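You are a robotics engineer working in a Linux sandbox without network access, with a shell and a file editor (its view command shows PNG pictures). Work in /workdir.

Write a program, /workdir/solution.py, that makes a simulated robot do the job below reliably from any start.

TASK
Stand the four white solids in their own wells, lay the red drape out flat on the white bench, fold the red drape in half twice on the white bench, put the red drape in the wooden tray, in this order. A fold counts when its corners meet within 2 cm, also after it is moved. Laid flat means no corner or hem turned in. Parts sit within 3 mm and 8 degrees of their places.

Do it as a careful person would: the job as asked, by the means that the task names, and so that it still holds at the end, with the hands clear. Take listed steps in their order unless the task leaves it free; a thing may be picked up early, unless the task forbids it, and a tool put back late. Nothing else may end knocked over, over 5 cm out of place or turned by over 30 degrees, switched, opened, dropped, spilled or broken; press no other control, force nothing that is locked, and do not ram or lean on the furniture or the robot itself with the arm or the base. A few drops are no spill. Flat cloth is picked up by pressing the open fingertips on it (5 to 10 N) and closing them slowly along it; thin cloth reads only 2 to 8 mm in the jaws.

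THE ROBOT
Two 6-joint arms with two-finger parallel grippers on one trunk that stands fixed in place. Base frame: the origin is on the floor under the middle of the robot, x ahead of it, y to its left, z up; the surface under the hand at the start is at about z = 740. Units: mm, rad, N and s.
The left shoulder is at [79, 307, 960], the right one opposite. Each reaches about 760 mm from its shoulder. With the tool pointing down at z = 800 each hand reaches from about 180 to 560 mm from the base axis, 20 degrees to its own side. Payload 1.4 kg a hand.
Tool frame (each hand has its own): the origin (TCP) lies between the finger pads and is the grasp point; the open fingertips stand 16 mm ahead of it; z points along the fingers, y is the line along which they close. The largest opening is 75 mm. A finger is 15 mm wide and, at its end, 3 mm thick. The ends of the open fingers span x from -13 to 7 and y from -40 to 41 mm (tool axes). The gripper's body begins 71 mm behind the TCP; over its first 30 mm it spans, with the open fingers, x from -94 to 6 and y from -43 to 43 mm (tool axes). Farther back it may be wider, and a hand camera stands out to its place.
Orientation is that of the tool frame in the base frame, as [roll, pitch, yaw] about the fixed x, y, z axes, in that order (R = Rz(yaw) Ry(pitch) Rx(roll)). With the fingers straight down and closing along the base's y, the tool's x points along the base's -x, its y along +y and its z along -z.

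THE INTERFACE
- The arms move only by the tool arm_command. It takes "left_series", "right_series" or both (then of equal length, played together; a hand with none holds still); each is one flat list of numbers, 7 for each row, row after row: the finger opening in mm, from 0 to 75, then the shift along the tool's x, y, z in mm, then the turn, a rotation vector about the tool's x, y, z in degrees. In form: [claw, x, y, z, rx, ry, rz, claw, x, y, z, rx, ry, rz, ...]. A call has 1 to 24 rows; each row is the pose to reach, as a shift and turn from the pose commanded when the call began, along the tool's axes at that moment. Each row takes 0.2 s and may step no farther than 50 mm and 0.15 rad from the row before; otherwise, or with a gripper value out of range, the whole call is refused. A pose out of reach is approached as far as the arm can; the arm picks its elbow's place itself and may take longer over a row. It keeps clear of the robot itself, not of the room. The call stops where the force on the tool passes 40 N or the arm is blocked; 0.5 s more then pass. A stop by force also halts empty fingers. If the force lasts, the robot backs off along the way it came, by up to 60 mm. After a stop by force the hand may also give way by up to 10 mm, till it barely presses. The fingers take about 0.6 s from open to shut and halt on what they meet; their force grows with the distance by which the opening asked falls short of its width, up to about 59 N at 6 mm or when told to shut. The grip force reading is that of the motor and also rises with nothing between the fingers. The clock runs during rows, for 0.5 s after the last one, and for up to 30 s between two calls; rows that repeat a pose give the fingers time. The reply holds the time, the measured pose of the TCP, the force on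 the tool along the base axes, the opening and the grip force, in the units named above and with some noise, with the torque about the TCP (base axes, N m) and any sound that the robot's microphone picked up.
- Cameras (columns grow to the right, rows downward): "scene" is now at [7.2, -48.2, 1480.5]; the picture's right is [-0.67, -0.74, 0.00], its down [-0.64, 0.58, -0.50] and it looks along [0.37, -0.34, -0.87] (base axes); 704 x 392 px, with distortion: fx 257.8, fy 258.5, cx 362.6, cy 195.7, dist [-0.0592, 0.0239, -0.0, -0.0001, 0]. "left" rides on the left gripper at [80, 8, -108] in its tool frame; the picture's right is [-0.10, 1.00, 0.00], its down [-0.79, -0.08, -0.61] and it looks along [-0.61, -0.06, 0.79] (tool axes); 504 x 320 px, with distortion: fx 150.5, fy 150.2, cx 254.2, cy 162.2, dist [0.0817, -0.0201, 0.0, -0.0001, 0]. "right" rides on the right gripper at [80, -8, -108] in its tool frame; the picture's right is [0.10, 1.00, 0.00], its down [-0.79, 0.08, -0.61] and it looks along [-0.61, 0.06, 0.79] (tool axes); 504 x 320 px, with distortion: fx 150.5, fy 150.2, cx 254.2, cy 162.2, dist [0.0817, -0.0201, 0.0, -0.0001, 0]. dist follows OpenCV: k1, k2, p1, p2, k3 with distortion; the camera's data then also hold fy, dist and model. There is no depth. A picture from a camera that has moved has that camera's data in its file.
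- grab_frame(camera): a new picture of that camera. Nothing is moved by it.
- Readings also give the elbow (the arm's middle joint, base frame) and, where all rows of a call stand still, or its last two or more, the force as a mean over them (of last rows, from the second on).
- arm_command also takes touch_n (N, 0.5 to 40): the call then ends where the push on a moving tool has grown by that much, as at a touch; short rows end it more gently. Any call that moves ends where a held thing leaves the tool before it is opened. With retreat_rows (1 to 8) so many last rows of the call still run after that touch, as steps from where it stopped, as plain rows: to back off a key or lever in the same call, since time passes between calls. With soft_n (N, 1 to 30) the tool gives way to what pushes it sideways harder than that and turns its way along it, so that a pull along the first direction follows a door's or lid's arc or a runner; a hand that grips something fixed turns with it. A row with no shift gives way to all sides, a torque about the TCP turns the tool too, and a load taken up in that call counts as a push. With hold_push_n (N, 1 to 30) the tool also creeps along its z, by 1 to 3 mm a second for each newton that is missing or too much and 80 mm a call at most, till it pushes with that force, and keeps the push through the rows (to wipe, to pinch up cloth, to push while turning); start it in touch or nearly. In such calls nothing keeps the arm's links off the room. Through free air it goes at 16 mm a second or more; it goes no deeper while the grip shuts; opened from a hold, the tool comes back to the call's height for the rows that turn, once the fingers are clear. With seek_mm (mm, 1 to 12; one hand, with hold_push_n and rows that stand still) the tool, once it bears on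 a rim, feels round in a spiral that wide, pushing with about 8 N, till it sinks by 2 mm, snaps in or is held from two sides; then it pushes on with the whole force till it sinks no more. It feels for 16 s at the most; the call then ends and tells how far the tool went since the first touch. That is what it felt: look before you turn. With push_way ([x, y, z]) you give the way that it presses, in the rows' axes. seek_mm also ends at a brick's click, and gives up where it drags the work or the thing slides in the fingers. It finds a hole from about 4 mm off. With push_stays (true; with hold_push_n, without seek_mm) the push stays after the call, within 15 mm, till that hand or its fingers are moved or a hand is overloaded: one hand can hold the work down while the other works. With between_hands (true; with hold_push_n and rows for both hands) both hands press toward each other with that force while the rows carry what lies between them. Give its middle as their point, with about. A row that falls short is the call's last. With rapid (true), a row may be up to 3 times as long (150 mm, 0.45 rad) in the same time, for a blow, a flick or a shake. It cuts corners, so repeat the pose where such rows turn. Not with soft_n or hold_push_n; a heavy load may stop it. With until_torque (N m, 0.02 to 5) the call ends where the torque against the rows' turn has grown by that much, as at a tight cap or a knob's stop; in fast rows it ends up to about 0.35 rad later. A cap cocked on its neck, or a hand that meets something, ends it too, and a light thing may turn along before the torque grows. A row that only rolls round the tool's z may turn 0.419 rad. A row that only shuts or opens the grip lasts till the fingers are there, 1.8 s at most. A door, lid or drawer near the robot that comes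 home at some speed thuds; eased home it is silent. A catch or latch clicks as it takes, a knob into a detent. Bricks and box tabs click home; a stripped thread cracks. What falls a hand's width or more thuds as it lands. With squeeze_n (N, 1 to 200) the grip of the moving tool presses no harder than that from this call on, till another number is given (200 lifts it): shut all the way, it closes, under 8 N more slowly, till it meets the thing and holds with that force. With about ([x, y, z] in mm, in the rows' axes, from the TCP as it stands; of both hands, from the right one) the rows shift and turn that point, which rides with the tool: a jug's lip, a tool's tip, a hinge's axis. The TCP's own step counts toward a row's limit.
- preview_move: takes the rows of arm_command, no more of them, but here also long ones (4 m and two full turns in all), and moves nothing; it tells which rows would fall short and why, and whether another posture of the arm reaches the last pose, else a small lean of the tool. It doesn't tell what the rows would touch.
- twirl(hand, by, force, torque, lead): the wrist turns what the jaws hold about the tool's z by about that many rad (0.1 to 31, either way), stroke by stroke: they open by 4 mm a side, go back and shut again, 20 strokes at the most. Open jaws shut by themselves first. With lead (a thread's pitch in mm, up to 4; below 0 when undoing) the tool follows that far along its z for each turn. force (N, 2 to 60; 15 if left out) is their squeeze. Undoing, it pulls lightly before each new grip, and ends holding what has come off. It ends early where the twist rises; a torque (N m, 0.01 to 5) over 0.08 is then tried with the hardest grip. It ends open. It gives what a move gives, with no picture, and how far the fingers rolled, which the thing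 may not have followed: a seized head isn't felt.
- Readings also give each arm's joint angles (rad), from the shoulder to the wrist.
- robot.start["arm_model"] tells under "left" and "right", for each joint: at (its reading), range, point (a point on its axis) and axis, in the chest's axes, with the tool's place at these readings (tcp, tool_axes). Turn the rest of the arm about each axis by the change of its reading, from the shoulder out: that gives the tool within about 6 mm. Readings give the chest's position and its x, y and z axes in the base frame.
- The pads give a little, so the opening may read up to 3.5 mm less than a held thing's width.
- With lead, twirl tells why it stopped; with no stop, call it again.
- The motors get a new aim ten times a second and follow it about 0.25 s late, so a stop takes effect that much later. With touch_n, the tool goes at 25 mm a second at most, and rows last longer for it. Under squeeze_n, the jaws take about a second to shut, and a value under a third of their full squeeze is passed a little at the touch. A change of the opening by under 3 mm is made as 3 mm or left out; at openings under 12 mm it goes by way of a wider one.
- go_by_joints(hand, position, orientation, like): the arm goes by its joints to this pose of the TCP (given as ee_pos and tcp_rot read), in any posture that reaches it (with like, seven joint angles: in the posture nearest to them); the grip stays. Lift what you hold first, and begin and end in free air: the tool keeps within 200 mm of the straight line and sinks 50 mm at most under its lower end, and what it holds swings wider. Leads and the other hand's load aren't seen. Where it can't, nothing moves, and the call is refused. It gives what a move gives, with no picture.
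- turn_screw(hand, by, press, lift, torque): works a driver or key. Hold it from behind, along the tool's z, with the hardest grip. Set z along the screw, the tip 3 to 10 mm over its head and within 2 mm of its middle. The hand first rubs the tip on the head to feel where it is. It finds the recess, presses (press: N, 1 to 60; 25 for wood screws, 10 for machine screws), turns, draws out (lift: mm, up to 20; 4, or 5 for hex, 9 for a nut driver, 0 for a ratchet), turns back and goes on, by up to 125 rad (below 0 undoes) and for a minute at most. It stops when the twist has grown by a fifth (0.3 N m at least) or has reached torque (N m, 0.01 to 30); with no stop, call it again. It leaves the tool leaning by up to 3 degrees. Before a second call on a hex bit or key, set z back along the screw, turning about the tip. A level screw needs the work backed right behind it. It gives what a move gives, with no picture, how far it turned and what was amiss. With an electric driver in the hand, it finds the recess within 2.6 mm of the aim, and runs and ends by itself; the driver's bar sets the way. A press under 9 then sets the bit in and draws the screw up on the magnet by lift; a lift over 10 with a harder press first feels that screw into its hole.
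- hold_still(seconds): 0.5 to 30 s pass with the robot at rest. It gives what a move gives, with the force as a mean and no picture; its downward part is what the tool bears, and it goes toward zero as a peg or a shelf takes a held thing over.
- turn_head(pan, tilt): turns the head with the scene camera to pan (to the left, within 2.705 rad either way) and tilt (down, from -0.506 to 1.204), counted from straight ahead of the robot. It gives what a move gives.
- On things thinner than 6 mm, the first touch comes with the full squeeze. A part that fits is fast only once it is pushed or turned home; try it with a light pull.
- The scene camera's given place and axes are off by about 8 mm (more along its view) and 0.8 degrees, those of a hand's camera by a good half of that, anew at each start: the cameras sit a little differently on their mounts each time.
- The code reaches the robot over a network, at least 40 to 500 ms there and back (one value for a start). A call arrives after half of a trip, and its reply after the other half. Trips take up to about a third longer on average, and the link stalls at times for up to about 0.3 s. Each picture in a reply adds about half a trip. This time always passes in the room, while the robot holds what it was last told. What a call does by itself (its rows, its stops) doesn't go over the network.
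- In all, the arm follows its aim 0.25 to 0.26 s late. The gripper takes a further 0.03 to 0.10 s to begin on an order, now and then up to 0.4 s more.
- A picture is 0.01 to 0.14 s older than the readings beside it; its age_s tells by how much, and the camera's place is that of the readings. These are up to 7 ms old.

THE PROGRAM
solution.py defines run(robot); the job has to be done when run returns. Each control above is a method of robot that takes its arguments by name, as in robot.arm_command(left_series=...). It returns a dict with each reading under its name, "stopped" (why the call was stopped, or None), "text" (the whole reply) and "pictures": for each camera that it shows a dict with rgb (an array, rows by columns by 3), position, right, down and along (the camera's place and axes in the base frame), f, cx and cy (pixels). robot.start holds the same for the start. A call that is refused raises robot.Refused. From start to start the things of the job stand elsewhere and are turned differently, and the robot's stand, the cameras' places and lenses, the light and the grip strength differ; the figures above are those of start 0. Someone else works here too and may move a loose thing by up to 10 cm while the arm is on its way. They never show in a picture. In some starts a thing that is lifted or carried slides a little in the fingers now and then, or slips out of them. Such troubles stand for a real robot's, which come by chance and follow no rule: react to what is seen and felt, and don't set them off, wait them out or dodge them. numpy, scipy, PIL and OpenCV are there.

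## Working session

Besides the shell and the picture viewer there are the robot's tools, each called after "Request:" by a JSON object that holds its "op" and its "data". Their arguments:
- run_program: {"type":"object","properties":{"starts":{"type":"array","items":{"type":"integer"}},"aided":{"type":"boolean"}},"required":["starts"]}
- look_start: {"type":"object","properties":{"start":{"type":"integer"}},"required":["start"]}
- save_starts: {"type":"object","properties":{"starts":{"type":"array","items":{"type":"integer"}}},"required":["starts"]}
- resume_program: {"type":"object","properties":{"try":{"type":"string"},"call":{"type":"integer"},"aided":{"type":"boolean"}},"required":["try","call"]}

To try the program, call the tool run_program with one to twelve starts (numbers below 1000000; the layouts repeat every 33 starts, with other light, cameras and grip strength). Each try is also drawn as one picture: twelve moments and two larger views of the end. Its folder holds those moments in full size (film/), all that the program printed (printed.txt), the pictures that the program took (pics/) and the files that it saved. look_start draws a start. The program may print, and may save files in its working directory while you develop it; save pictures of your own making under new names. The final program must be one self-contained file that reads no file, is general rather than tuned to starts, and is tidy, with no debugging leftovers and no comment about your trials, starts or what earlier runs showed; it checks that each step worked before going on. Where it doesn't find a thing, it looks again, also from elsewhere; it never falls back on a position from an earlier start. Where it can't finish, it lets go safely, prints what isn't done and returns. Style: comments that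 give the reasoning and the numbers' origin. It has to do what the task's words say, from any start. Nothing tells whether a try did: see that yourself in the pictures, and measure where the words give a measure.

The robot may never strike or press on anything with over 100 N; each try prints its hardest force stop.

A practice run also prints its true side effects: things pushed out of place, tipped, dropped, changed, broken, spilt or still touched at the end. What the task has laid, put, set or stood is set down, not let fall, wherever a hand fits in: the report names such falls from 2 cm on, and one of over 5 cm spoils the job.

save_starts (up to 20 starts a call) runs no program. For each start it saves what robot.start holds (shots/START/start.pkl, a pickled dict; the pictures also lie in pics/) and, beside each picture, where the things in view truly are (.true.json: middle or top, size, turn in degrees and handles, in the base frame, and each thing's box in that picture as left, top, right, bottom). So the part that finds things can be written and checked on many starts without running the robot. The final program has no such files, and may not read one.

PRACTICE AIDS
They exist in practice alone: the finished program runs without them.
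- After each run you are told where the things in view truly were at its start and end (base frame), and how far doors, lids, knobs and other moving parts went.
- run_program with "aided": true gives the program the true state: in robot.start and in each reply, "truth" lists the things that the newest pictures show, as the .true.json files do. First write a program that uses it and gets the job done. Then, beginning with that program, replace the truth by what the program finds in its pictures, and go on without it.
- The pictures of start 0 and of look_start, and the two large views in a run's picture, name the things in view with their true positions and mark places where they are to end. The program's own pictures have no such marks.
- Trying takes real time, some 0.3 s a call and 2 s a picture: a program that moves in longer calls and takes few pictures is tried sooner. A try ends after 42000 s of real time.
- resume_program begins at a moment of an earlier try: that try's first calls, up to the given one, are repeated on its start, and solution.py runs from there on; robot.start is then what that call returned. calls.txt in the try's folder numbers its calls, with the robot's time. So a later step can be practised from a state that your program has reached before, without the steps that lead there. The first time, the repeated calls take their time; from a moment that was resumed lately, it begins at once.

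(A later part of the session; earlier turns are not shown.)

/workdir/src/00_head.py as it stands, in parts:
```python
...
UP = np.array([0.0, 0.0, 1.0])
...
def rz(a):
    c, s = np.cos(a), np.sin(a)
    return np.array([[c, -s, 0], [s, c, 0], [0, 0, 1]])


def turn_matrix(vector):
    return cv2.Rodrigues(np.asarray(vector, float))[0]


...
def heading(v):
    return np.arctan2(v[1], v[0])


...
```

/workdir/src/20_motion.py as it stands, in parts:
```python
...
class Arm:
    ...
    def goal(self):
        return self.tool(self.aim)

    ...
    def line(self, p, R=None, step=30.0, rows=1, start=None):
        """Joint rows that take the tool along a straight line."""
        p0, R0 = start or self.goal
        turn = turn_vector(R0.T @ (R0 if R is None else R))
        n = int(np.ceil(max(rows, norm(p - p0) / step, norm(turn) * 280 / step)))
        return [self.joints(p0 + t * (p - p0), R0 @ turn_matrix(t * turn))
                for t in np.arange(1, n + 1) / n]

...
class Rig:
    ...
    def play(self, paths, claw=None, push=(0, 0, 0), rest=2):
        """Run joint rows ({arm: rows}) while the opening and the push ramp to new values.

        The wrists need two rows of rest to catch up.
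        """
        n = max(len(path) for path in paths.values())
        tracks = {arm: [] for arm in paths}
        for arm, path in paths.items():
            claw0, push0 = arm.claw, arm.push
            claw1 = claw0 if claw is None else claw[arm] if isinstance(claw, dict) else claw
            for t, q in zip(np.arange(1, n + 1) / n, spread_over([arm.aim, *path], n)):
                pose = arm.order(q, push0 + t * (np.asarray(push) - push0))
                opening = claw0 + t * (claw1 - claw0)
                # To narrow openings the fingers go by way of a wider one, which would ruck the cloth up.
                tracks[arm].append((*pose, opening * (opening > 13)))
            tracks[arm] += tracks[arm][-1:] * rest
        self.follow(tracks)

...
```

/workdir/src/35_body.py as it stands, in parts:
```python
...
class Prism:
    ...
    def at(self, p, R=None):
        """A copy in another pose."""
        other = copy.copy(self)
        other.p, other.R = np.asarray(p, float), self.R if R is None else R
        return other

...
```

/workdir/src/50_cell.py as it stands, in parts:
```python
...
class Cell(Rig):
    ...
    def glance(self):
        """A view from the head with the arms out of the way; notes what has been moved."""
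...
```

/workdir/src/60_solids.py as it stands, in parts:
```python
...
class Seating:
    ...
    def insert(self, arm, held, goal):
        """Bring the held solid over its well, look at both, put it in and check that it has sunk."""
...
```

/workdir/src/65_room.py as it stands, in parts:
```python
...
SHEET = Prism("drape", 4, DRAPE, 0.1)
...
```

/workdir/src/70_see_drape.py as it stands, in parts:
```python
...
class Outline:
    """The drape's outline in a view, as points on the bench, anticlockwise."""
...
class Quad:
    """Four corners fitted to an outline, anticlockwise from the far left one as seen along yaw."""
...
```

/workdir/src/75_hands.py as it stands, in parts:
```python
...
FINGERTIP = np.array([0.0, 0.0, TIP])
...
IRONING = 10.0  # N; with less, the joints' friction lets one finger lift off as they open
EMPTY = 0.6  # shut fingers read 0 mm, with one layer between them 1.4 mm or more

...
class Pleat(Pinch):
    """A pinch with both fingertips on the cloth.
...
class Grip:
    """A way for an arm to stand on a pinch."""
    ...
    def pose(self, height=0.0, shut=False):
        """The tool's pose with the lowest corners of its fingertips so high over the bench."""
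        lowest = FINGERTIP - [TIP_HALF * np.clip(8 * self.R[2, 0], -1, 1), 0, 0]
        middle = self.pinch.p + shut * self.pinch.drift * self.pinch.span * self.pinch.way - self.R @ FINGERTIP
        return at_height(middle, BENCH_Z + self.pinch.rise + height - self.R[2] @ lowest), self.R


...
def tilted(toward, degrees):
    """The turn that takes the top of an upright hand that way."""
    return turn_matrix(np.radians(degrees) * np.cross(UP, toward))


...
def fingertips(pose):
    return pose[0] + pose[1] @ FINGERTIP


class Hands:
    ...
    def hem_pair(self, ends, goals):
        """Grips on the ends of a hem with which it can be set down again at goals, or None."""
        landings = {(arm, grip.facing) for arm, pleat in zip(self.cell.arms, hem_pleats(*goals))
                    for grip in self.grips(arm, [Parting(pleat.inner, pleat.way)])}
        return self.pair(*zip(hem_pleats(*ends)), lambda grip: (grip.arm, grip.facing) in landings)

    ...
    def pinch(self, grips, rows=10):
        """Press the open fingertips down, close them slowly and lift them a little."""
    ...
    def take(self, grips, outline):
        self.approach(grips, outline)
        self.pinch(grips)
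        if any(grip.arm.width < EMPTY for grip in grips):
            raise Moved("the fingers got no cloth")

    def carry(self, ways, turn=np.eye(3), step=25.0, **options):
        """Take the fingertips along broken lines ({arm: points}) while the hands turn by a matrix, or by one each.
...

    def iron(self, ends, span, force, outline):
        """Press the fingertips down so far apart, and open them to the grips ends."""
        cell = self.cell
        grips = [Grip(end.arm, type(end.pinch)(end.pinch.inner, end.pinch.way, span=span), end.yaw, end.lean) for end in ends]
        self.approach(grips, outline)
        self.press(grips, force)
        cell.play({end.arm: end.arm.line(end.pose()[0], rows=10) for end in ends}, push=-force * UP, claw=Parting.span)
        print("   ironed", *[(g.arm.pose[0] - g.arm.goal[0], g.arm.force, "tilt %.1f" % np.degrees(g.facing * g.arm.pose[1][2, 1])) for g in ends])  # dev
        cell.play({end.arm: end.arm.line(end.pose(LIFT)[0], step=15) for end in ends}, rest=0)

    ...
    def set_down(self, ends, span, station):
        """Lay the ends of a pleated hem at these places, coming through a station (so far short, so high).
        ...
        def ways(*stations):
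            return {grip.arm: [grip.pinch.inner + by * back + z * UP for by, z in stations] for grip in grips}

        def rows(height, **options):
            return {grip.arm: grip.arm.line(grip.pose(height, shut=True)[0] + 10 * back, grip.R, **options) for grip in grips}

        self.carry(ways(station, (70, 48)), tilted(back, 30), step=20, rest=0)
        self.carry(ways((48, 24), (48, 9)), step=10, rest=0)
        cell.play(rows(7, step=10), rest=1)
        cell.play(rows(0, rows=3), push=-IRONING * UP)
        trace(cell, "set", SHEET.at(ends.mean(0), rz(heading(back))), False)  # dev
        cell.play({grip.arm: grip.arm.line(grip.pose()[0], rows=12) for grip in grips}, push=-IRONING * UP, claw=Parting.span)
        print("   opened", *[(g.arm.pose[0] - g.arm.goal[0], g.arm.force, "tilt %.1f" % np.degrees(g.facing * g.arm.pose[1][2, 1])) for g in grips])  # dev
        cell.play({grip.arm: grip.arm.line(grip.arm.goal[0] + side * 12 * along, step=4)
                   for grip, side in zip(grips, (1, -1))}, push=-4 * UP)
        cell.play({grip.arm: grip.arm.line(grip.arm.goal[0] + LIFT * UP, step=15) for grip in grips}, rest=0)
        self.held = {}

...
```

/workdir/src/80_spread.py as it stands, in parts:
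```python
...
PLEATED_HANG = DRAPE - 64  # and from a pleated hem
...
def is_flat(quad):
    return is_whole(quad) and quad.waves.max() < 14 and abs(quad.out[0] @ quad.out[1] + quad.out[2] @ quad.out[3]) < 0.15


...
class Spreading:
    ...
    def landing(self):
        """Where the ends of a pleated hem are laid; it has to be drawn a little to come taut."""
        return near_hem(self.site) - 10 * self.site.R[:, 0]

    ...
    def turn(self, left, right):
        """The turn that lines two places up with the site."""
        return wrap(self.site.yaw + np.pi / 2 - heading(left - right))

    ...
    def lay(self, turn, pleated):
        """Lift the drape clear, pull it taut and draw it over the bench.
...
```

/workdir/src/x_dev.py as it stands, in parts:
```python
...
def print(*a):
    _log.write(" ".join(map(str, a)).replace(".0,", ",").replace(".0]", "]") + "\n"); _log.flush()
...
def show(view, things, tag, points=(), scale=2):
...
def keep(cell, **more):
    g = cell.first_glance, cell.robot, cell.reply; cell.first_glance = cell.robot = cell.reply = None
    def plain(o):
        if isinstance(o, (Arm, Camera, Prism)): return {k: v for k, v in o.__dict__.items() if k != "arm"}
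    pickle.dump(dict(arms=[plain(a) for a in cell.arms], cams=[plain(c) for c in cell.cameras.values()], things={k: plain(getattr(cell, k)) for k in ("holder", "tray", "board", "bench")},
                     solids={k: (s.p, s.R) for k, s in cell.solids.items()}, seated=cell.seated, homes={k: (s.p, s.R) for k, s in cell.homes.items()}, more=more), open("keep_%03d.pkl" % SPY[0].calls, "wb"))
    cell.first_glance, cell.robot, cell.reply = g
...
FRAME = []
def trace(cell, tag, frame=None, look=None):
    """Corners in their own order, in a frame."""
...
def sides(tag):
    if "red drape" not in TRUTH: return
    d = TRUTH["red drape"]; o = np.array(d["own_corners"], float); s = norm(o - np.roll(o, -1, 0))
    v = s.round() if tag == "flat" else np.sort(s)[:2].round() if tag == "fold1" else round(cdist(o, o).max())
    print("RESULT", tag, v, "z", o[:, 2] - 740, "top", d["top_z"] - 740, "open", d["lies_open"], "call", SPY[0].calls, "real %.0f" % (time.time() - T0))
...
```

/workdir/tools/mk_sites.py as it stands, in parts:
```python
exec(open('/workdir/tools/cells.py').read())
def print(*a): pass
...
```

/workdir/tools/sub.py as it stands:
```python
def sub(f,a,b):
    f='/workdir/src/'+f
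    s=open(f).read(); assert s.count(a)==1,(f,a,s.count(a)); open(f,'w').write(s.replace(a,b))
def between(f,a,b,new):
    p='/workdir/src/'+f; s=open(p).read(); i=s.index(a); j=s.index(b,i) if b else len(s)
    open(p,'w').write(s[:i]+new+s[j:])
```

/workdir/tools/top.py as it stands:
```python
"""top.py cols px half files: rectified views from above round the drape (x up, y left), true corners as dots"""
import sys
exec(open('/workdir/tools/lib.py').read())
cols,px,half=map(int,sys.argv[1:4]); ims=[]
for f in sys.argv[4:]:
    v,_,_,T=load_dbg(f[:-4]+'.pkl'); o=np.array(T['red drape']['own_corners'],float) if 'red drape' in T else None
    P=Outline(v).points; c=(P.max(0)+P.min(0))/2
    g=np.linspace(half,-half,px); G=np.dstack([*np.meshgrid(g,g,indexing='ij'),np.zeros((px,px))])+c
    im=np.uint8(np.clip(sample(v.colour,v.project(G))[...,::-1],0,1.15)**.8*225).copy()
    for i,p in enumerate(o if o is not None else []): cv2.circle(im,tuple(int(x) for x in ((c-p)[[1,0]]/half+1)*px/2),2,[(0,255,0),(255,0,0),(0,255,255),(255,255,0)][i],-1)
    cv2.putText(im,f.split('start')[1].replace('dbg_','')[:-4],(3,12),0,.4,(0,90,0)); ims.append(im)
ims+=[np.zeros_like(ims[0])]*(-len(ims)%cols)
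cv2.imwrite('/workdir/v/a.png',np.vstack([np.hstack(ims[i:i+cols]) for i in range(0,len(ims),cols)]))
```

```bash
cd /workdir && cat src/85_fold.py src/88_stow.py; cat src/x_job.py; cat /tmp/exp.py
```

```text
# --------------------------------------------------------- folding the drape

HALF = DRAPE / 2
STRIP = Prism("drape", 4, HALF, 0.1, length=DRAPE)
TURNED_STRIP = Prism("drape", 4, DRAPE, 0.1, length=HALF)
PACKET = Prism("drape", 4, HALF, 0.1)  # its x axis points away from the last fold
DABS = 125.0  # from the middle of the once folded drape to the fingertips that slide it
MARGIN = 23
LAY = [([(135, 186), (55, 152), (-42, 42), (-62, 20), (-105, 20)], 45)]
GATHER = (36.0, 13.0), (20.0, 5.0)


def crowding(cell, sheet, tray):
    """A cost for the room that a sheet lacks."""
    corners = sheet.place(sheet.corners)
    lacks = [ROOM - room_round(sheet, [cell.holder]), ROOM / 2 - room_round(sheet, [cell.board]),
             ROOM - room_round(sheet, [tray]), ROOM - cell.edge_gap(corners).min(), 205 - corners[:, 0].min()]
    return np.square(np.maximum(lacks, 0) / 8).sum()


def side_middles(sheet):
    return sheet.p + np.outer((1, -1), sheet.depths[0] * sheet.R[:, 1])


class Folding:
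    """The third step: two folds.

    Each time, both hands lift the middle line. The halves fall together by their weight, and
    are drawn onto the bench as one. The corners are never pinched, so they stay flat.
    """

    def __init__(self, hands, site):
        self.cell, self.hands, self.site = hands.cell, hands, site

    def quad(self, yaw):
        return Quad(Outline(self.cell.glance()), yaw)

    def halve(self, yaw, goal, hang):
        """Lift the middle line, which lies across yaw, and lay the halves down with their free edge along goal's x."""
        cell, hands = self.cell, self.hands
        span = norm(fingertips(cell.left.goal) - fingertips(cell.right.goal))
        hands.raise_both(120, rest=0)
        hands.carry(hands.abreast(goal, span, (150, hang + 28)), rz(goal.yaw - yaw), step=20)
        span = hands.stretch(span + 30)
        cell.stay(cell.arms, 3)
        trace(cell, "hang", goal); keep(cell, site=(self.site.p, self.site.R), yaw=goal.yaw, goal=(goal.p, goal.R), span=span, hands=[(hands.bearing[a], hands.tilt[a]) for a in cell.arms])  # dev
        return self.lay(goal, span, hang)

    def lay(self, goal, span, hang):
        cell, hands = self.cell, self.hands
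        # The descent begins shallow, so that a corner that hangs ahead is brushed back, not run over.
        for stations, tilt in LAY:
            hands.carry(hands.abreast(goal, span, *stations), tilted(-goal.R[:, 0], tilt), step=16)
            if len(LAY) > 1: trace(cell, "lay", goal, cell.right)  # dev
        hands.release(-goal.R[:, 0], 24, np.outer((-20, -45), goal.R[:, 0]) + 12 * UP)
        quad = self.quad(goal.yaw)
        show(quad.outline.view, [], "folded"); trace(cell, "folded", goal, False); keep(cell, site=(self.site.p, self.site.R), yaw=goal.yaw)  # dev
        return quad

    def first(self):
        cell, quad = self.cell, self.quad(self.site.yaw)
        strips = [STRIP.at([x, self.site.p[1] + y, BENCH_Z], self.site.R)
                  for x, y in itertools.product(range(410, 451, 10), range(-100, 101, 10))]
        goal = min(strips, key=lambda strip: (
            crowding(cell, strip, cell.tray) + (strip.p[1] / 200) ** 2 + (strip.p[0] - 420) ** 2 / 900))
        self.halve(self.gather(quad, Pleat.margin), goal, HALF - 22)

    def turned_places(self, quad):
        """Where both hands get at the middle of the once folded drape side by side, the best first."""
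        def cost(sheet):
            halfway = sheet.at((sheet.p + quad.p) / 2, rz((sheet.yaw + heading(quad.out[0])) / 2))
            return (sum(crowding(self.cell, place, self.cell.tray) for place in (sheet, halfway))
                    + np.square([norm(sheet.p - quad.p) / 80, (sheet.yaw - 0.5) / 0.25, max(0, sheet.p[1] - 40) / 70]).sum())

        places = [TURNED_STRIP.at([x, quad.p[1] + y, BENCH_Z], rz(np.radians(yaw))) for x, y, yaw in itertools.product(
            range(380, 461, 20), range(-120, 121, 20), range(0, 46, 5))]
        for sheet in sorted(places, key=cost)[:200]:
            # It comes to lie a little off its aim.
            if all(self.hands.pair(*zip(middle_pleats(*side_middles(sheet.at(sheet.p + shift, rz(sheet.yaw + 0.1))))))
                   for shift in ([12, -12, 0], [12, 12, 0])):
                yield sheet

    def turn(self, quad, goal):
        """Press on both ends of the once folded drape and slide it round to goal."""
        cell, hands, yaw = self.cell, self.hands, heading(quad.middles[0] - quad.middles[2])
        grips = hands.pair(*([Dab(quad.p + side * DABS * level(yaw), level(way)) for way in np.arange(4) * np.pi / 4]
                             for side in (1, -1)))
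        if not grips:
            raise Failed("the hands cannot both reach the folded drape")
        hands.approach(grips, quad.outline)
        hands.press(grips, 3)
        # The hands part a little, lest they push up a ridge.
        hands.carry({arm: [at_height(quad.p + t * (goal.p - quad.p), BENCH_Z + 2)
                           + side * (DABS + 4 * t) * level(yaw + t * (goal.yaw - yaw)) for t in np.linspace(0, 1, 9)[1:]]
                     for arm, side in zip(cell.arms, (1, -1))}, rz(goal.yaw - yaw), step=12, push=-2 * UP)
        hands.raise_both(LIFT)

    def second(self):
        quad = self.quad(self.site.yaw)
        goal = next(self.turned_places(quad), None)
        if not goal:
            raise Failed("there is no room for the second fold")
        print("   turned", goal.p[:2], round(np.degrees(goal.yaw)))  # dev
        self.turn(quad, goal)
        keep(self.cell, site=(self.site.p, self.site.R), yaw=goal.yaw)  # dev
        return self.finish(goal.yaw)

    def gather(self, quad, margin):
        """Pleat the middle line of a quad; gives the yaw across it."""
        cell, hands = self.cell, self.hands
        grips = hands.pair(*zip(middle_pleats(*quad.middles[::2], (Pleat.margin, margin))))
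        if not grips:
            raise Failed("the middle of the drape is out of reach")
        way = grips[0].pinch.way
        trace(cell, "before", STRIP.at(at_height(quad.p, BENCH_Z), rz(heading(way))), False)  # dev
        hands.approach(grips, quad.outline)
        hands.press_exactly(grips, GATHER[0][1])
        for opening, force in GATHER:
            cell.stay(cell.arms, 3, push=-force * UP, claw=opening, rest=1)
        cell.play({arm: arm.line(arm.goal[0] + 1.5 * UP, rows=2) for arm in cell.arms})
        cell.stay(cell.arms, 2, claw=0.0)
        trace(cell, "shut", look=cell.right)  # dev
        hands.held = {grip.arm: grip for grip in grips}
        cell.play({grip.arm: grip.arm.line(*grip.pose(15), 7) for grip in grips})
        return heading(way)

    def finish(self, yaw):
        cell, quad = self.cell, self.quad(yaw)
        packets = [PACKET.at([x, y, BENCH_Z], rz(np.radians(turn)))
                   for x, y, turn in itertools.product(range(380, 421, 10), range(-240, 101, 20), range(0, 26, 5))]
        # Off to the right, the hands hold the drape more upright if it faces the robot.
        goal = min(packets, key=lambda packet: (
            sum(crowding(cell, packet.at(packet.place(x * level(0))), cell.tray) for x in (-30, 70))
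            + np.square([packet.p[1] / 100, (packet.p[0] - 380) / 25, (packet.yaw + packet.p[1] / 800) / 0.15]).sum()))
        print("   packet", goal.p[:2], round(np.degrees(goal.yaw)))  # dev
        self.halve(self.gather(quad, MARGIN), goal, HALF - 22)
        return goal.yaw
# --------------------------------------------------------- stowing the drape

BERTH = TRAY.across / 2 + 60 + HALF / 2  # from the tray's middle to the packet's; the slanted fingers need the 60 mm
TRAY_FLOOR = 5.0
OVER_RIM = 48.0  # the tray's rim is 28 mm high
DRAWN_TO = -66.0  # where the fingertips end on the tray's axis, when the packet is in its middle
SCOOPED = 30.0  # how far the lower fingers slide, from 17 mm before the packet's outline


def lip_grips(hands, ends, kind=Scoop, tray=None):
    """Grips on the two pleats by which the last fold was made, given the fold's ends; they still stand up as lips."""
    return hands.pair(*zip(middle_pleats(*ends, (Pleat.margin, MARGIN), kind)), tray=tray)


class Stowing:
    """The last step: both hands draw the packet by its last fold over the tray's rim.

    Hung up, it would fall apart, and drawn by one hand, its top layer creeps. The hands only work
    side by side toward the robot, so the packet is slid away and the tray is shifted in front of it.
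    """

    def __init__(self, hands, yaw):
        self.cell, self.hands, self.yaw = hands.cell, hands, yaw

    def quad(self, yaw):
        quad = Quad(Outline(self.cell.glance()), yaw)
        self.yaw = heading(quad.middles[3] - quad.middles[1])
        return quad

    def faced(self, tray, yaw):
        """The tray's frame on the bench, with the axis that is nearest to yaw as its x."""
        return tray.at(at_height(tray.p, BENCH_Z), rz(yaw + wrap(tray.yaw - yaw, np.pi / 2)))

    def is_workable(self, frame, tray):
        """Whether both hands get at the packet before a tray that stands so, and at the tray's near side."""
        stations = (BERTH - HALF / 2 + 12, 20, Scoop), (BERTH - HALF / 2 - 4, -20, Scoop), (DRAWN_TO + 10, 0, MiddlePleat)
        return all(lip_grips(self.hands, frame.place(np.array([[x, y + HALF / 2, 0], [x, y - HALF / 2, 0]])), kind, tray)
                   for x, y, kind in stations)

    def plan(self, start):
        """Where the tray and the holder are to stand, and where the packet is to lie."""
        cell, plans = self.cell, []
        for x, y, yaw in itertools.product(range(315, 391, 15), range(-400, 101, 25), np.radians(range(-20, 31, 5))):
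            turn = wrap(yaw - cell.tray.yaw, np.pi / 2)
            tray = cell.tray.at([x, y, cell.tray.p[2]], rz(turn) @ cell.tray.R)
            packet = PACKET.at(at_height(tray.p + BERTH * level(yaw), BENCH_Z), rz(yaw))
            reach = norm((near_hem(packet) - [arm.shoulder for arm in cell.arms])[:, :2]).max()
            cost = ((norm(tray.p - cell.tray.p) + norm(packet.p - start.p)) / 150 + abs(turn) / 0.5
                    + crowding(cell, packet, tray) + 3 * pinched(x - 310, 25) + 3 * pinched(LAY_REACH - reach, 70))
            plans += [(cost, tray, packet)] * bool(cost < np.inf)
        for _, tray, packet in sorted(plans, key=first):
            way = [packet.at(packet.p + t * (start.p - packet.p), rz(packet.yaw + t * (start.yaw - packet.yaw)))
                   for t in (0.0, 0.25, 0.5, 0.75)]
            cell.heap = cell.heap.at(at_height(packet.p, cell.heap.p[2]), packet.R)  # by the time the tray moves
            if (all(room_round(thing, way) > 10 for thing in (cell.tray, cell.board))
                    and cell.edge_gap(packet.place(packet.corners)).min() > 10 and can_slide(cell, cell.tray, tray)
                    and self.is_workable(self.faced(tray, packet.yaw), tray) and cell.shift_plan(cell.tray, tray)[0] > 0):
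                holder = nearest_place(cell, cell.holder, 120,
                                       lambda goal: room_round(goal, way) > ROOM / (1 + 2 * (goal is cell.holder)))
                if holder:
                    print("   berth", tray.p[:2], packet.p[:2], round(np.degrees(packet.yaw)), (holder.p - cell.holder.p)[:2])  # dev
                    return tray, holder, packet
        raise Failed("there is no room to draw the drape into the tray")

    def line_up(self, quad):
        cell, (tray, holder, packet) = self.cell, self.plan(PACKET.at(quad.p, rz(self.yaw)))
        cell.shift(cell.holder, holder)
        if norm(packet.p - quad.p) > 15 or abs(packet.yaw - self.yaw) > 0.1:
            self.hands.slide(quad.outline, quad.p, packet.p, packet.yaw - self.yaw)
            quad = self.quad(packet.yaw)
        if norm(packet.p - quad.p) < 30 and abs(packet.yaw - self.yaw) < 0.2:
            cell.shift(cell.tray, tray.at(tray.p + (quad.p - packet.p) * [1, 1, 0]))

    def pull(self, quad, frame):
        cell, hands = self.cell, self.hands
        grips = lip_grips(hands, quad.corners[1:3])
        if not grips:
            raise Failed("the folded drape is out of reach")
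        hands.approach(grips, quad.outline)
        trace(cell, "over", frame, cell.right)  # dev
        hands.scoop(grips, SCOOPED)
        trace(cell, "clasped", frame, cell.right)  # dev
        span, axis = norm(grips[0].pinch.p - grips[1].pinch.p), frame.R[:, 0]
        hands.carry({grip.arm: [grip.pinch.p + 5 * axis + 20 * UP, grip.pinch.p - 8 * axis + 38 * UP] for grip in grips}, step=10, rest=0)
        trace(cell, "lifted", frame, cell.right)  # dev
        hands.carry(hands.abreast(frame, span, (140, OVER_RIM), (DRAWN_TO + 40, OVER_RIM - 6), (DRAWN_TO, TRAY_FLOOR + 20)),
                    rz(frame.yaw - self.yaw), step=14)
        trace(cell, "drawn", frame, cell.right)  # dev
        self.yaw = frame.yaw
        hands.release(-axis, 26, [-14 * axis + 18 * UP])

    def iron(self, quad):
        """Pin the last fold with one fingertip of each hand, and stroke the top layer's slack out with the other."""
        ends = self.hands.pair(*([TrayParting(corner + 20 * unit(quad.middles[1] - corner) - 12 * quad.out[1], quad.out[1])]
                                 for corner in quad.corners[1:3]))
        if ends:
            # With half this force, the packet slides along.
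            self.hands.iron(ends, 20, 3.5, quad.outline)

    def run(self):
        cell = self.cell
        for _ in range(8):
            quad = self.quad(self.yaw)
            frame = self.faced(cell.tray, self.yaw)
            beyond = abs((quad.outline.points - frame.p) @ frame.R)[:, :2].max()
            ahead, aside, _ = (quad.p - frame.p) @ frame.R
            show(quad.outline.view, [cell.tray], "stow"); trace(cell, "stow", frame, False); print("   beyond %.0f ahead %.0f aside %.0f turn %.2f" % (beyond, ahead - BERTH, aside, self.yaw - frame.yaw)); keep(cell, site=(SHEET.p, SHEET.R), yaw=self.yaw)  # dev
            if beyond < 138:
                return self.iron(quad)
            if -15 < ahead - BERTH < 25 and abs(aside) < 25 and abs(self.yaw - frame.yaw) < 0.2:
                self.pull(quad, frame)
            else:
                self.line_up(quad)
        raise Failed("the drape would not lie within the tray")


def main(robot):
    v = variant(); exec(v.get("x", ""), globals())
    c, more = restore(robot, v["run"], v["call"]); unseated(c)
    job = Job.__new__(Job); job.cell = c; job.hands = Hands(c); job.spreading = Spreading(job.hands); job.spreading.site = SHEET.at(*more["site"])
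    job.spreading.by_hem = more.get("by_hem", 0)
    if "site" in v: job.spreading.site.p[:2] = v["site"]
    f = Folding(job.hands, job.spreading.site); spine = more.get("yaw", 0)
    if "e" in v["do"]: h = job.hands; L, R = c.arms; globals().update(locals()); exec(open("/tmp/exp.py").read(), globals())
    if "s" in v["do"]: job.spreading.run()
    if "1" in v["do"]: job.persist(f.first)
    if "2" in v["do"]: spine = job.persist(f.second)
    if "f" in v["do"]: spine = f.finish(more["yaw"])
    if "l" in v["do"]:
        for a, (b, t) in zip(c.arms, more["hands"]): job.hands.bearing[a], job.hands.tilt[a], job.hands.held[a] = b, t, None
        f.lay(STRIP.at(*more["goal"]), more["span"], HALF - 22)
    if "t" in v["do"]: job.persist(Stowing(job.hands, spine).run)
    if "b" in v["do"]: job.put_back(c.tray); trace(c, "back", c.tray, False)
sp = job.spreading; site = sp.site
if "held" in more:
    for a, (pinch, yaw, lean, b, t, l) in zip(c.arms, more["held"]): h.held[a], h.bearing[a], h.tilt[a], h.landed[a] = Grip(a, Pleat(*pinch), yaw, lean), b, t, l
    old = list(h.held.values())
    h.set_down(near_hem(site), more["span"], v.get("station", (PLEATED_HANG - 47, PLEATED_HANG - 20)))
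else:
    quad = Quad(Outline(c.glance()), site.yaw); grips, turn, by_hem = sp.choose(quad); sp.take(grips, quad.outline); sp.lay(turn, by_hem)
if v.get("level"):
    ends = np.mean(near_hem(site), 0) + np.outer((1, -1), 185 * site.R[:, 1]) + 110 * site.R[:, 0]
    for tipped in (0.07, -0.07, 0.035, -0.035, 0.0):
        class P(DrawnPleat): pass
        P.tipped = tipped; P.rise = 37 * abs(tipped)
        gs = [Grip(g.arm, P(p.inner, p.way), g.yaw + wrap(p.yaw - g.yaw, np.pi), 0.0) for g, p in zip(old, hem_pleats(*ends))]
        c.play({g.arm: g.arm.line(*g.pose(14), 15, rows=2) for g in gs}, rest=0)
        c.play({g.arm: g.arm.line(*g.pose(), rows=4) for g in gs}, push=-8 * UP)
        print("LEVEL", tipped, *["| tilt %.2f zo %.1f zi %.1f F %.1f" % (np.degrees(g.facing * g.arm.pose[1][2, 1]), *[(fingertips(g.arm.pose) + s * 38.5 * g.facing * g.arm.pose[1][:, 1])[2] - 740 for s in (-1, 1)], g.arm.force[2]) for g in gs])
    c.play({g.arm: g.arm.line(*g.pose(95), 15) for g in gs}, rest=0)
else:
    quad = Quad(Outline(c.glance()), site.yaw); show(quad.outline.view, [], "spread"); sides("flat"); keep(c, site=(site.p, site.R))
```

```bash
cd /workdir
sed -n 215,311p src/20_motion.py; cat tools/sub.py; cat tools/b.sh; cat tools/t.sh
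```

```text
                arm.told, arm.claw = track[done - 1][:2], track[done - 1][2]
                if trouble:
                    self.resync(arm)
            if trouble and (stops > 3 or not re.search("blocked|left the|at its end|this posture", trouble)):
                for arm in tracks:
                    arm.forget_aim()
                raise Stopped(trouble)
            tracks = {arm: track[done - bool(trouble and not short):] for arm, track in tracks.items()}

    def resync(self, arm):
        """Make the commanded pose known again by commanding the present one in the base frame."""
        p, R = arm.told = arm.read
        try:
            self.note(self.robot.go_by_joints(
                hand=arm.hand, position=p.tolist(),
                orientation=Rotation.from_matrix(R).as_euler("xyz").tolist(),
                like=list(self.reply[arm.hand + "_joint angles"])))
        except self.robot.Refused as refusal:
            print("The commanded pose is taken from the reading:", refusal)

    def move(self, arm, p, R=None, step=30.0, **options):
        self.play({arm: arm.line(p, R, step)}, **options)

    def stay(self, arms, rows, **options):
        """Rows in which only the opening or the push changes."""
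        self.play({arm: [arm.aim] * rows for arm in arms}, **options)

    def settle(self, arms, within=2.5, tries=3):
        """Correct the command till the tools read within so many mm of their goals."""
        for _ in range(tries):
            off = [arm for arm in arms if norm(arm.pose[0] - arm.goal[0]) > within]
            if not off:
                return
            for arm in off:
                arm.make_up()
            self.stay(off, 2, rest=0)

    def travel(self, arm, p, R, floor=CLEAR_Z, **options):
        self.travel_all({arm: (p, R)}, floor, **options)

    def travel_all(self, poses, floor=CLEAR_Z, **options):
        """Swing arms to poses ({arm: pose}), bowing outward or one after the other if that keeps them apart."""
        def gaps(rows):
            return np.array([arms_gap(*(dict(zip(rows, row)).get(arm, arm.aim) for arm in self.arms))
                             for row in zip(*rows.values())])

        paths = {arm: [arm.aim, *arm.swing(*pose, floor)] for arm, pose in poses.items()}
        n, choices = max(map(len, paths.values())) - 1, []
        bow = np.outer(np.minimum(1, 2 * np.sin(np.linspace(0, np.pi, n + 1)[1:])), [-1, 0, 0, 0, 0, 0])
        enough = min(ARMS_APART, *gaps({arm: (path[0], path[-1]) for arm, path in paths.items()})) - 2
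        for aside, late in itertools.product((0.0, 0.15, 0.3, 0.5, 0.7), (None, *paths)[:2 * len(paths) - 1]):
            rows = {arm: spread_over(path, n) + aside * bow for arm, path in paths.items()}
            if aside and min(arm.leeway(*arm.tool(q)) for arm in rows for q in rows[arm]) < 0:
                continue
            if late:
                rows = {arm: np.pad(rows[arm], [(n, 0) if arm is late else (0, n), (0, 0)], "edge") for arm in rows}
            choices.append((gaps(rows).min(), rows))
            if choices[-1][0] > enough:
                break
        self.play(max(choices, key=first)[1], **options)

    def let_go(self, arms, claw):
        """Ease the push, open and rise from where the hands truly are."""
        poses = {arm: arm.pose for arm in arms}
        for arm in arms:
            arm.trim = np.zeros(6)
        self.play({arm: arm.line(*pose) for arm, pose in poses.items()}, rest=1)
        self.stay(arms, 3, claw=claw, rest=1)
        self.play({arm: arm.line(p + np.clip(CLEAR_Z + 45 - p[2], 0, LIFT) * UP, step=12)
                   for arm, (p, _) in poses.items()})

    def back_off(self, arms):
        """After a stop: take the hands a little up and toward their shoulders, as far as they go."""
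        for arm in arms:
            arm.forget_aim()
            try:
                back = at_height(arm.shoulder - arm.goal[0], 0)
                self.move(arm, arm.goal[0] + (norm(back) - 300) / 5 * unit(back) + 40 * UP, step=20)
            except Stopped as trouble:
                print(f"The {arm.hand} hand is held up: {trouble}")

    def park(self, arms, tries=4):
        """Swing arms, folded short, to their own sides, out of the scene camera's way."""
        poses = {}
        for arm in arms:
            yaw = -SIDE[arm.hand] * np.radians(118)
            place = arm.shoulder + 210 * level(yaw) + 20 * UP
            if norm(arm.goal[0] - place) > 30:
                poses[arm] = place, tool_turn(yaw)
        try:
            if poses:
                self.travel_all(poses)
        except Stopped:
            if tries == 1:
                raise
            self.back_off(poses)
            self.park(arms, tries - 1)
def sub(f,a,b):
    f='/workdir/src/'+f
    s=open(f).read(); assert s.count(a)==1,(f,a,s.count(a)); open(f,'w').write(s.replace(a,b))
def between(f,a,b,new):
    p='/workdir/src/'+f; s=open(p).read(); i=s.index(a); j=s.index(b,i) if b else len(s)
    open(p,'w').write(s[:i]+new+s[j:])
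#!/bin/bash
# b.sh [extra files]: concatenates src/NN_*.py and the extras into solution.py
cd /workdir; python3 - "$@" <<'P'
import sys,glob
fs=sorted(glob.glob('src/[0-9]*.py'))+['src/'+a for a in sys.argv[1:]]
s='\n\n\n'.join(open(f).read().strip('\n') for f in fs)+'\n'
if len(sys.argv)==1: s=''.join(l for l in s.splitlines(True) if not l.rstrip().endswith('# dev'))
compile(s,'solution.py','exec');open('solution.py','w').write(s);print(len(s.splitlines()),'lines')
P
date
#!/bin/bash
# t.sh N... : trace lines of runs
cd /workdir; for n in "$@"; do for d in runs/${n}_*; do echo == $d; grep -E "^T |VARIANT|misses|^real|Error|Failed|again|anew|Giving|^  !" $d/log.txt | sed 's/ tip -\?[0-9]*,-\?[0-9]*,2[2-9][0-9] w0.0//g; s/VARIANT run=//' | cut -c1-170; done; done; date
```

```bash
cd /workdir && cat > /tmp/e.py <<'E'
import sys; sys.path.insert(0,'/workdir/tools')
from sub import *
sub('20_motion.py','''        """Run joint rows ({arm: rows}) while the opening and the push ramp to new values.
''','''        """Run joint rows ({arm: rows}) while the opening and the push ramp to new values, for all or by arm.
''')
sub('20_motion.py','''            claw1 = claw0 if claw is None else claw[arm] if isinstance(claw, dict) else claw
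''','''            claw1, push1 = (value[arm] if isinstance(value, dict) else value for value in (claw, push))
            claw1 = claw0 if claw1 is None else claw1
''')
sub('20_motion.py','np.asarray(push) - push0','np.asarray(push1) - push0')
sub('75_hands.py','''    def iron(self, ends''','''    def glide(self, grips, by, opening, force, rows=3):
        """Draw pressed fingertips so far outward, with the cloth under them, while the opening changes.

        Friction rocks a soft hand onto its leading finger. So long as it slides, that load is steady,
        and the hand can be levelled by its reading.
        """
        paths = {}
        for grip in grips:
            arm, way = grip.arm, grip.pinch.way
            tipped = grip.facing * arm.pose[1][2, 1] - LEVEL if arm.push @ way < -0.1 else 0.0
            R = turn_matrix(-tipped * np.cross(way, UP)) @ arm.goal[1]
            start = arm.goal[0] + (arm.goal[1] - R) @ FINGERTIP
            paths[arm] = arm.line(start - by * way, R, rows=rows, start=(start, R))
        self.cell.play(paths, opening, {grip.arm: -force * (UP + SLIDING * grip.pinch.way) for grip in grips})
        print("   glide %d" % opening, *["| lag %.1f z %.1f tilt %.1f told %.1f F %.1f %.1f w %.0f" % ((fingertips(g.arm.pose) - fingertips(g.arm.goal)) @ g.pinch.way, fingertips(g.arm.pose)[2] - 740, *(np.degrees(g.facing * R[2, 1]) for _, R in (g.arm.pose, g.arm.goal)), g.arm.force @ g.pinch.way, g.arm.force[2], g.arm.width) for g in grips]); FRAME and trace(self.cell, "glide", None, False)  # dev

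    def iron(self, ends''')
sub('75_hands.py','''EMPTY = 0.6 ''','''SLIDING = 0.3  # the friction of cloth on the bench
LEVEL = -0.003
RUN = 34.0
GLIDES = [(10, 0), (10, 0), (12, 20), (16, 46), (17, 74)]
EMPTY = 0.6 ''')
between('75_hands.py','''        def rows(height, **options):''','''        cell.play({grip.arm: grip.arm.line(grip.arm.goal[0] + side * 12''','''        def rows(height, by, **options):
            return {grip.arm: grip.arm.line(grip.pose(height, shut=True)[0] + by * back, grip.R, **options) for grip in grips}

        self.carry(ways(station, (RUN + 60, 48)), tilted(back, 30), step=20, rest=0)
        self.carry(ways((RUN + 38, 24), (RUN + 38, 9)), step=10, rest=0)
        cell.play(rows(7, RUN, step=10), rest=1)
        cell.play(rows(0, RUN - 6, rows=3), push=-IRONING * (UP + SLIDING * back))
        trace(cell, "set", SHEET.at(ends.mean(0), rz(heading(back))), False)  # dev
        for by, opening in GLIDES:
            self.glide(grips, by, opening, IRONING)
''')
E
python3 /tmp/e.py; cat > /tmp/exp.py <<'E'
sp = job.spreading; site = sp.site
if "held" in more:
    for a, (pinch, yaw, lean, b, t, *_) in zip(c.arms, more["held"]): h.held[a], h.bearing[a], h.tilt[a] = Grip(a, Pleat(*pinch), yaw, lean), b, t
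    h.set_down(sp.landing(), more["span"], v.get("station", (PLEATED_HANG - 27, PLEATED_HANG - 20)))
    quad = Quad(Outline(c.glance()), site.yaw); show(quad.outline.view, [], "spread"); sides("flat"); keep(c, site=(site.p, site.R))
for _ in range(v.get("again", 0)):
    quad = Quad(Outline(c.glance()), site.yaw); grips = h.hem_pair(quad.corners[1:3], sp.landing()); sp.take(grips, quad.outline); sp.lay(sp.turn(*quad.corners[1:3]), True)
    quad = Quad(Outline(c.glance()), site.yaw); show(quad.outline.view, [], "spread"); sides("flat"); keep(c, site=(site.p, site.R))
    if not is_flat(quad): break
E
tools/b.sh x_dev.py x_job.py; echo 'run="134_start5",call=185,do="e",again=2' > /tmp/variants
```

```text
3137 lines
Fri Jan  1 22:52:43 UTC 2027
```

Request:
{"op": "resume_program", "data": {"try": "134_start5", "call": 185, "aided": true}}

```text
start 5: the program ran to its end; ended at 459 s after 46 calls; force stops 0; side effects: drape tray was pushed out of place; picture: runs/143_start5/film.png
truly, at the start (base frame, mm): wooden holder middle [525.0, 409.0, 752.0], turned 157.0 degrees; white cube middle [226.0, 429.0, 770.0], turned -84.0 degrees; white cylinder middle [306.0, 437.0, 783.0], turned -84.0 degrees; white six-sided prism middle [318.0, 531.0, 779.0], turned -72.0 degrees; white ball middle [217.0, 512.0, 774.0], turned -84.0 degrees; red drape middle [380.0, 161.0, 762.0], its own corners [[400.0, 188.0, 740.0], [295.0, 250.0, 741.0], [379.0, 95.0, 741.0], [499.0, 101.0, 743.0]], 23% lying open; white bench top [496.0, 140.0, 740.0], turned 90.0 degrees; drape tray top [319.0, -105.0, 745.0], turned -96.0 degrees; wooden tray middle [319.0, -105.0, 754.0], turned -96.0 degrees; parts board middle [261.0, 475.0, 747.0], turned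 -84.0 degrees
truly, at the end (base frame, mm): wooden holder middle [525.0, 409.0, 752.0], turned 157.0 degrees; white cube middle [226.0, 429.0, 770.0], turned -84.0 degrees; white cylinder middle [306.0, 437.0, 783.0], turned -84.0 degrees; white six-sided prism middle [318.0, 531.0, 779.0], turned -72.0 degrees; white ball middle [217.0, 512.0, 774.0], turned -84.0 degrees; red drape middle [431.0, 39.0, 742.0], its own corners [[283.0, 268.0, 741.0], [655.0, 186.0, 741.0], [559.0, -194.0, 741.0], [245.0, -118.0, 741.0]], 89% lying open; white bench top [496.0, 140.0, 740.0], turned 90.0 degrees; drape tray top [320.0, -306.0, 745.0], turned -95.0 degrees; parts board middle [261.0, 475.0, 747.0], turned -84.0 degrees
```

```bash
cd /workdir && grep -v "refind\|agreement\|lack 0.0" runs/143_*/log.txt | cut -c1-200; python3 tools/top.py 3 420 270 runs/143_*/dbg_*spread.jpg
```

```text
VARIANT run="134_start5",call=185,do="e",again=2
T set x 92,428,355,90 y 199,142,-244,-200 z 0,1,1,1 top 30 tip 101,192,-3 w2.2 tip 104,-189,-1 w2.2 
   glide 0 | lag -11.6 z -1.6 tilt -1.0 told 0.2 F 6.1 6.9 w 2 | lag -1.8 z -0.9 tilt -0.0 told 0.7 F 4.8 7.4 w 2
T glide x 76,417,349,82 y 199,143,-243,-199 z 0,1,1,1 top 31 tip 86,192,-2 w2.2 tip 96,-188,-1 w2.2 
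   glide 0 | lag -13.1 z -1.5 tilt -0.7 told 1.0 F 4.9 7.6 w 2 | lag -3.3 z -0.7 tilt -0.1 told 0.5 F 5.2 6.9 w 2
T glide x 64,406,337,71 y 200,144,-243,-199 z 0,1,1,1 top 31 tip 75,193,-2 w2.2 tip 85,-187,-1 w2.2 
   glide 20 | lag -15.4 z -1.6 tilt -0.5 told 1.5 F 5.7 6.1 w 20 | lag -4.2 z -1.1 tilt -0.4 told 0.4 F 5.2 7.3 w 20
T glide x 40,399,333,48 y 203,145,-242,-197 z 0,1,1,1 top 27 tip 61,194,-2 w20.1 tip 72,-190,-1 w19.8 
   glide 46 | lag -18.0 z -1.5 tilt -0.6 told 1.8 F 5.5 7.3 w 46 | lag -2.2 z -1.1 tilt 0.3 told 0.6 F 4.4 6.4 w 46
T glide x 9,392,332,6 y 204,147,-240,-193 z 0,1,1,1 top 24 tip 42,195,-2 w45.6 tip 58,-191,-1 w45.6 
   glide 74 | lag -14.5 z -1.3 tilt 0.5 told 2.2 F 5.1 2.9 w 74 | lag -1.4 z -0.8 tilt -0.2 told 0.1 F 4.7 6.3 w 74
T glide x 7,390,330,-2 y 196,147,-240,-191 z 1,1,1,0 top 26 tip 29,196,-1 w73.8 tip 42,-192,-1 w74.4 
   quad [440.7  44.4] len [385.6 391.2 322.5 387.4] blunt [2.5 4.9 1.9 4.7] waves [6.  4.1 5.5 2.2] area 0.882
RESULT flat [382. 391. 332. 387.] z [1. 1. 1. 1.] top 26.0 open 0.89 call 199 real 128
   quad [440.8  44.5] len [385.9 391.3 322.4 387.5] blunt [2.3 5.2 1.9 5.1] waves [5.8 4.1 5.6 1.8] area 0.882
   pressed left [-9.2  2.3 -0.9] [-1.5 -0.8 13.2]
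   pressed right [-0.7 -4.5 -1.1] [-1.2 -0.8 11.5]
   shut left [-18.1   2.7  -1.4] [-7.1 -0.4 11.2]
   shut right [-5.9 -4.9 -0.7] [-6.  -2.7  8.7]
   widths [2.2, 2.2] call 212
   stretch 409 379
T set x 93,426,348,76 y 198,117,-258,-196 z 0,1,1,1 top 27 tip 101,190,-4 w1.9 tip 107,-188,-1 w2.2 
   glide 0 | lag -8.6 z -1.9 tilt -0.2 told 0.4 F 4.3 9.1 w 2 | lag 0.8 z -0.7 tilt 0.3 told 0.1 F 5.6 7.7 w 2
T glide x 79,417,342,69 y 198,128,-254,-196 z 0,1,1,1 top 28 tip 89,190,-2 w1.9 tip 99,-187,-1 w2.2 
   glide 0 | lag -11.7 z -1.6 tilt -0.9 told 0.4 F 5.9 8.1 w 2 | lag 0.4 z -0.6 tilt -0.1 told -0.4 F 4.4 7.6 w 2
T glide x 66,405,332,59 y 198,133,-252,-195 z 0,1,1,1 top 28 tip 76,191,-2 w1.9 tip 88,-186,-1 w2.2 
   glide 20 | lag -14.8 z -1.8 tilt -0.6 told 1.1 F 5.4 7.7 w 20 | lag -3.2 z -0.7 tilt -0.8 told -0.4 F 3.5 7.2 w 18
T glide x 41,396,322,35 y 199,133,-252,-194 z 0,1,1,2 top 24 tip 61,192,-2 w19.5 tip 73,-187,-1 w18.3 
   glide 46 | lag -18.0 z -1.6 tilt -0.7 told 1.5 F 3.7 6.7 w 46 | lag 0.4 z -1.1 tilt 0.5 told 0.2 F 4.4 7.4 w 46
T glide x 9,388,325,11 y 198,137,-246,-189 z 0,1,1,1 top 23 tip 42,193,-2 w45.6 tip 60,-188,-1 w46.2 
   glide 74 | lag -13.0 z -1.4 tilt 0.8 told 2.1 F 5.7 4.8 w 74 | lag 0.4 z -0.9 tilt -0.2 told -0.5 F 5.3 6.6 w 72
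T glide x 9,388,319,1 y 192,137,-250,-194 z 1,1,1,0 top 25 tip 30,192,-1 w73.5 tip 43,-189,-1 w71.9 
   quad [435.7  36.9] len [385.3 392.5 315.1 387.8] blunt [2.1 7.6 0.5 4.6] waves [6.1 3.  4.8 1.8] area 0.875
RESULT flat [381. 392. 323. 388.] z [1. 1. 1. 1.] top 26.0 open 0.89 call 231 real 376
real 376
```

```bash
cd /workdir && python3 tools/top.py 3 420 270 runs/143_*/dbg_*spread.jpg; ls runs/143_start5/pics | tail; cat tools/tipview.py | head -20
```

```text
237_scene.json
237_scene.png
238_scene.json
238_scene.png
242_left.json
242_left.png
243_right.json
243_right.png
271_scene.json
271_scene.png
"""tipview.py cols px half files: the camera's own view, cropped round the first shown point"""
import sys
exec(open('/workdir/tools/lib.py').read())
cols,px,half=map(int,sys.argv[1:4]); ims=[]
for f in sys.argv[4:]:
    v,_,P,T=load_dbg(f[:-4]+'.pkl')
    c=v.project(np.reshape(P[0],(-1,3)))[0]; k=px/(2*half)
    im=cv2.warpAffine(np.uint8(np.clip(v.colour[...,::-1],0,1.1)**.6*235),np.array([[k,0,px/2-k*c[0]],[0,k,px/2-k*c[1]]]),(px,px),flags=cv2.INTER_CUBIC)
    cv2.putText(im,f[5:8]+f.split('dbg')[1][:-4],(3,12),0,.4,(0,160,0)); ims.append(im)
ims+=[np.zeros_like(ims[0])]*(-len(ims)%cols)
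cv2.imwrite('/workdir/v/a.png',np.vstack([np.hstack(ims[i:i+cols]) for i in range(0,len(ims),cols)]))
```

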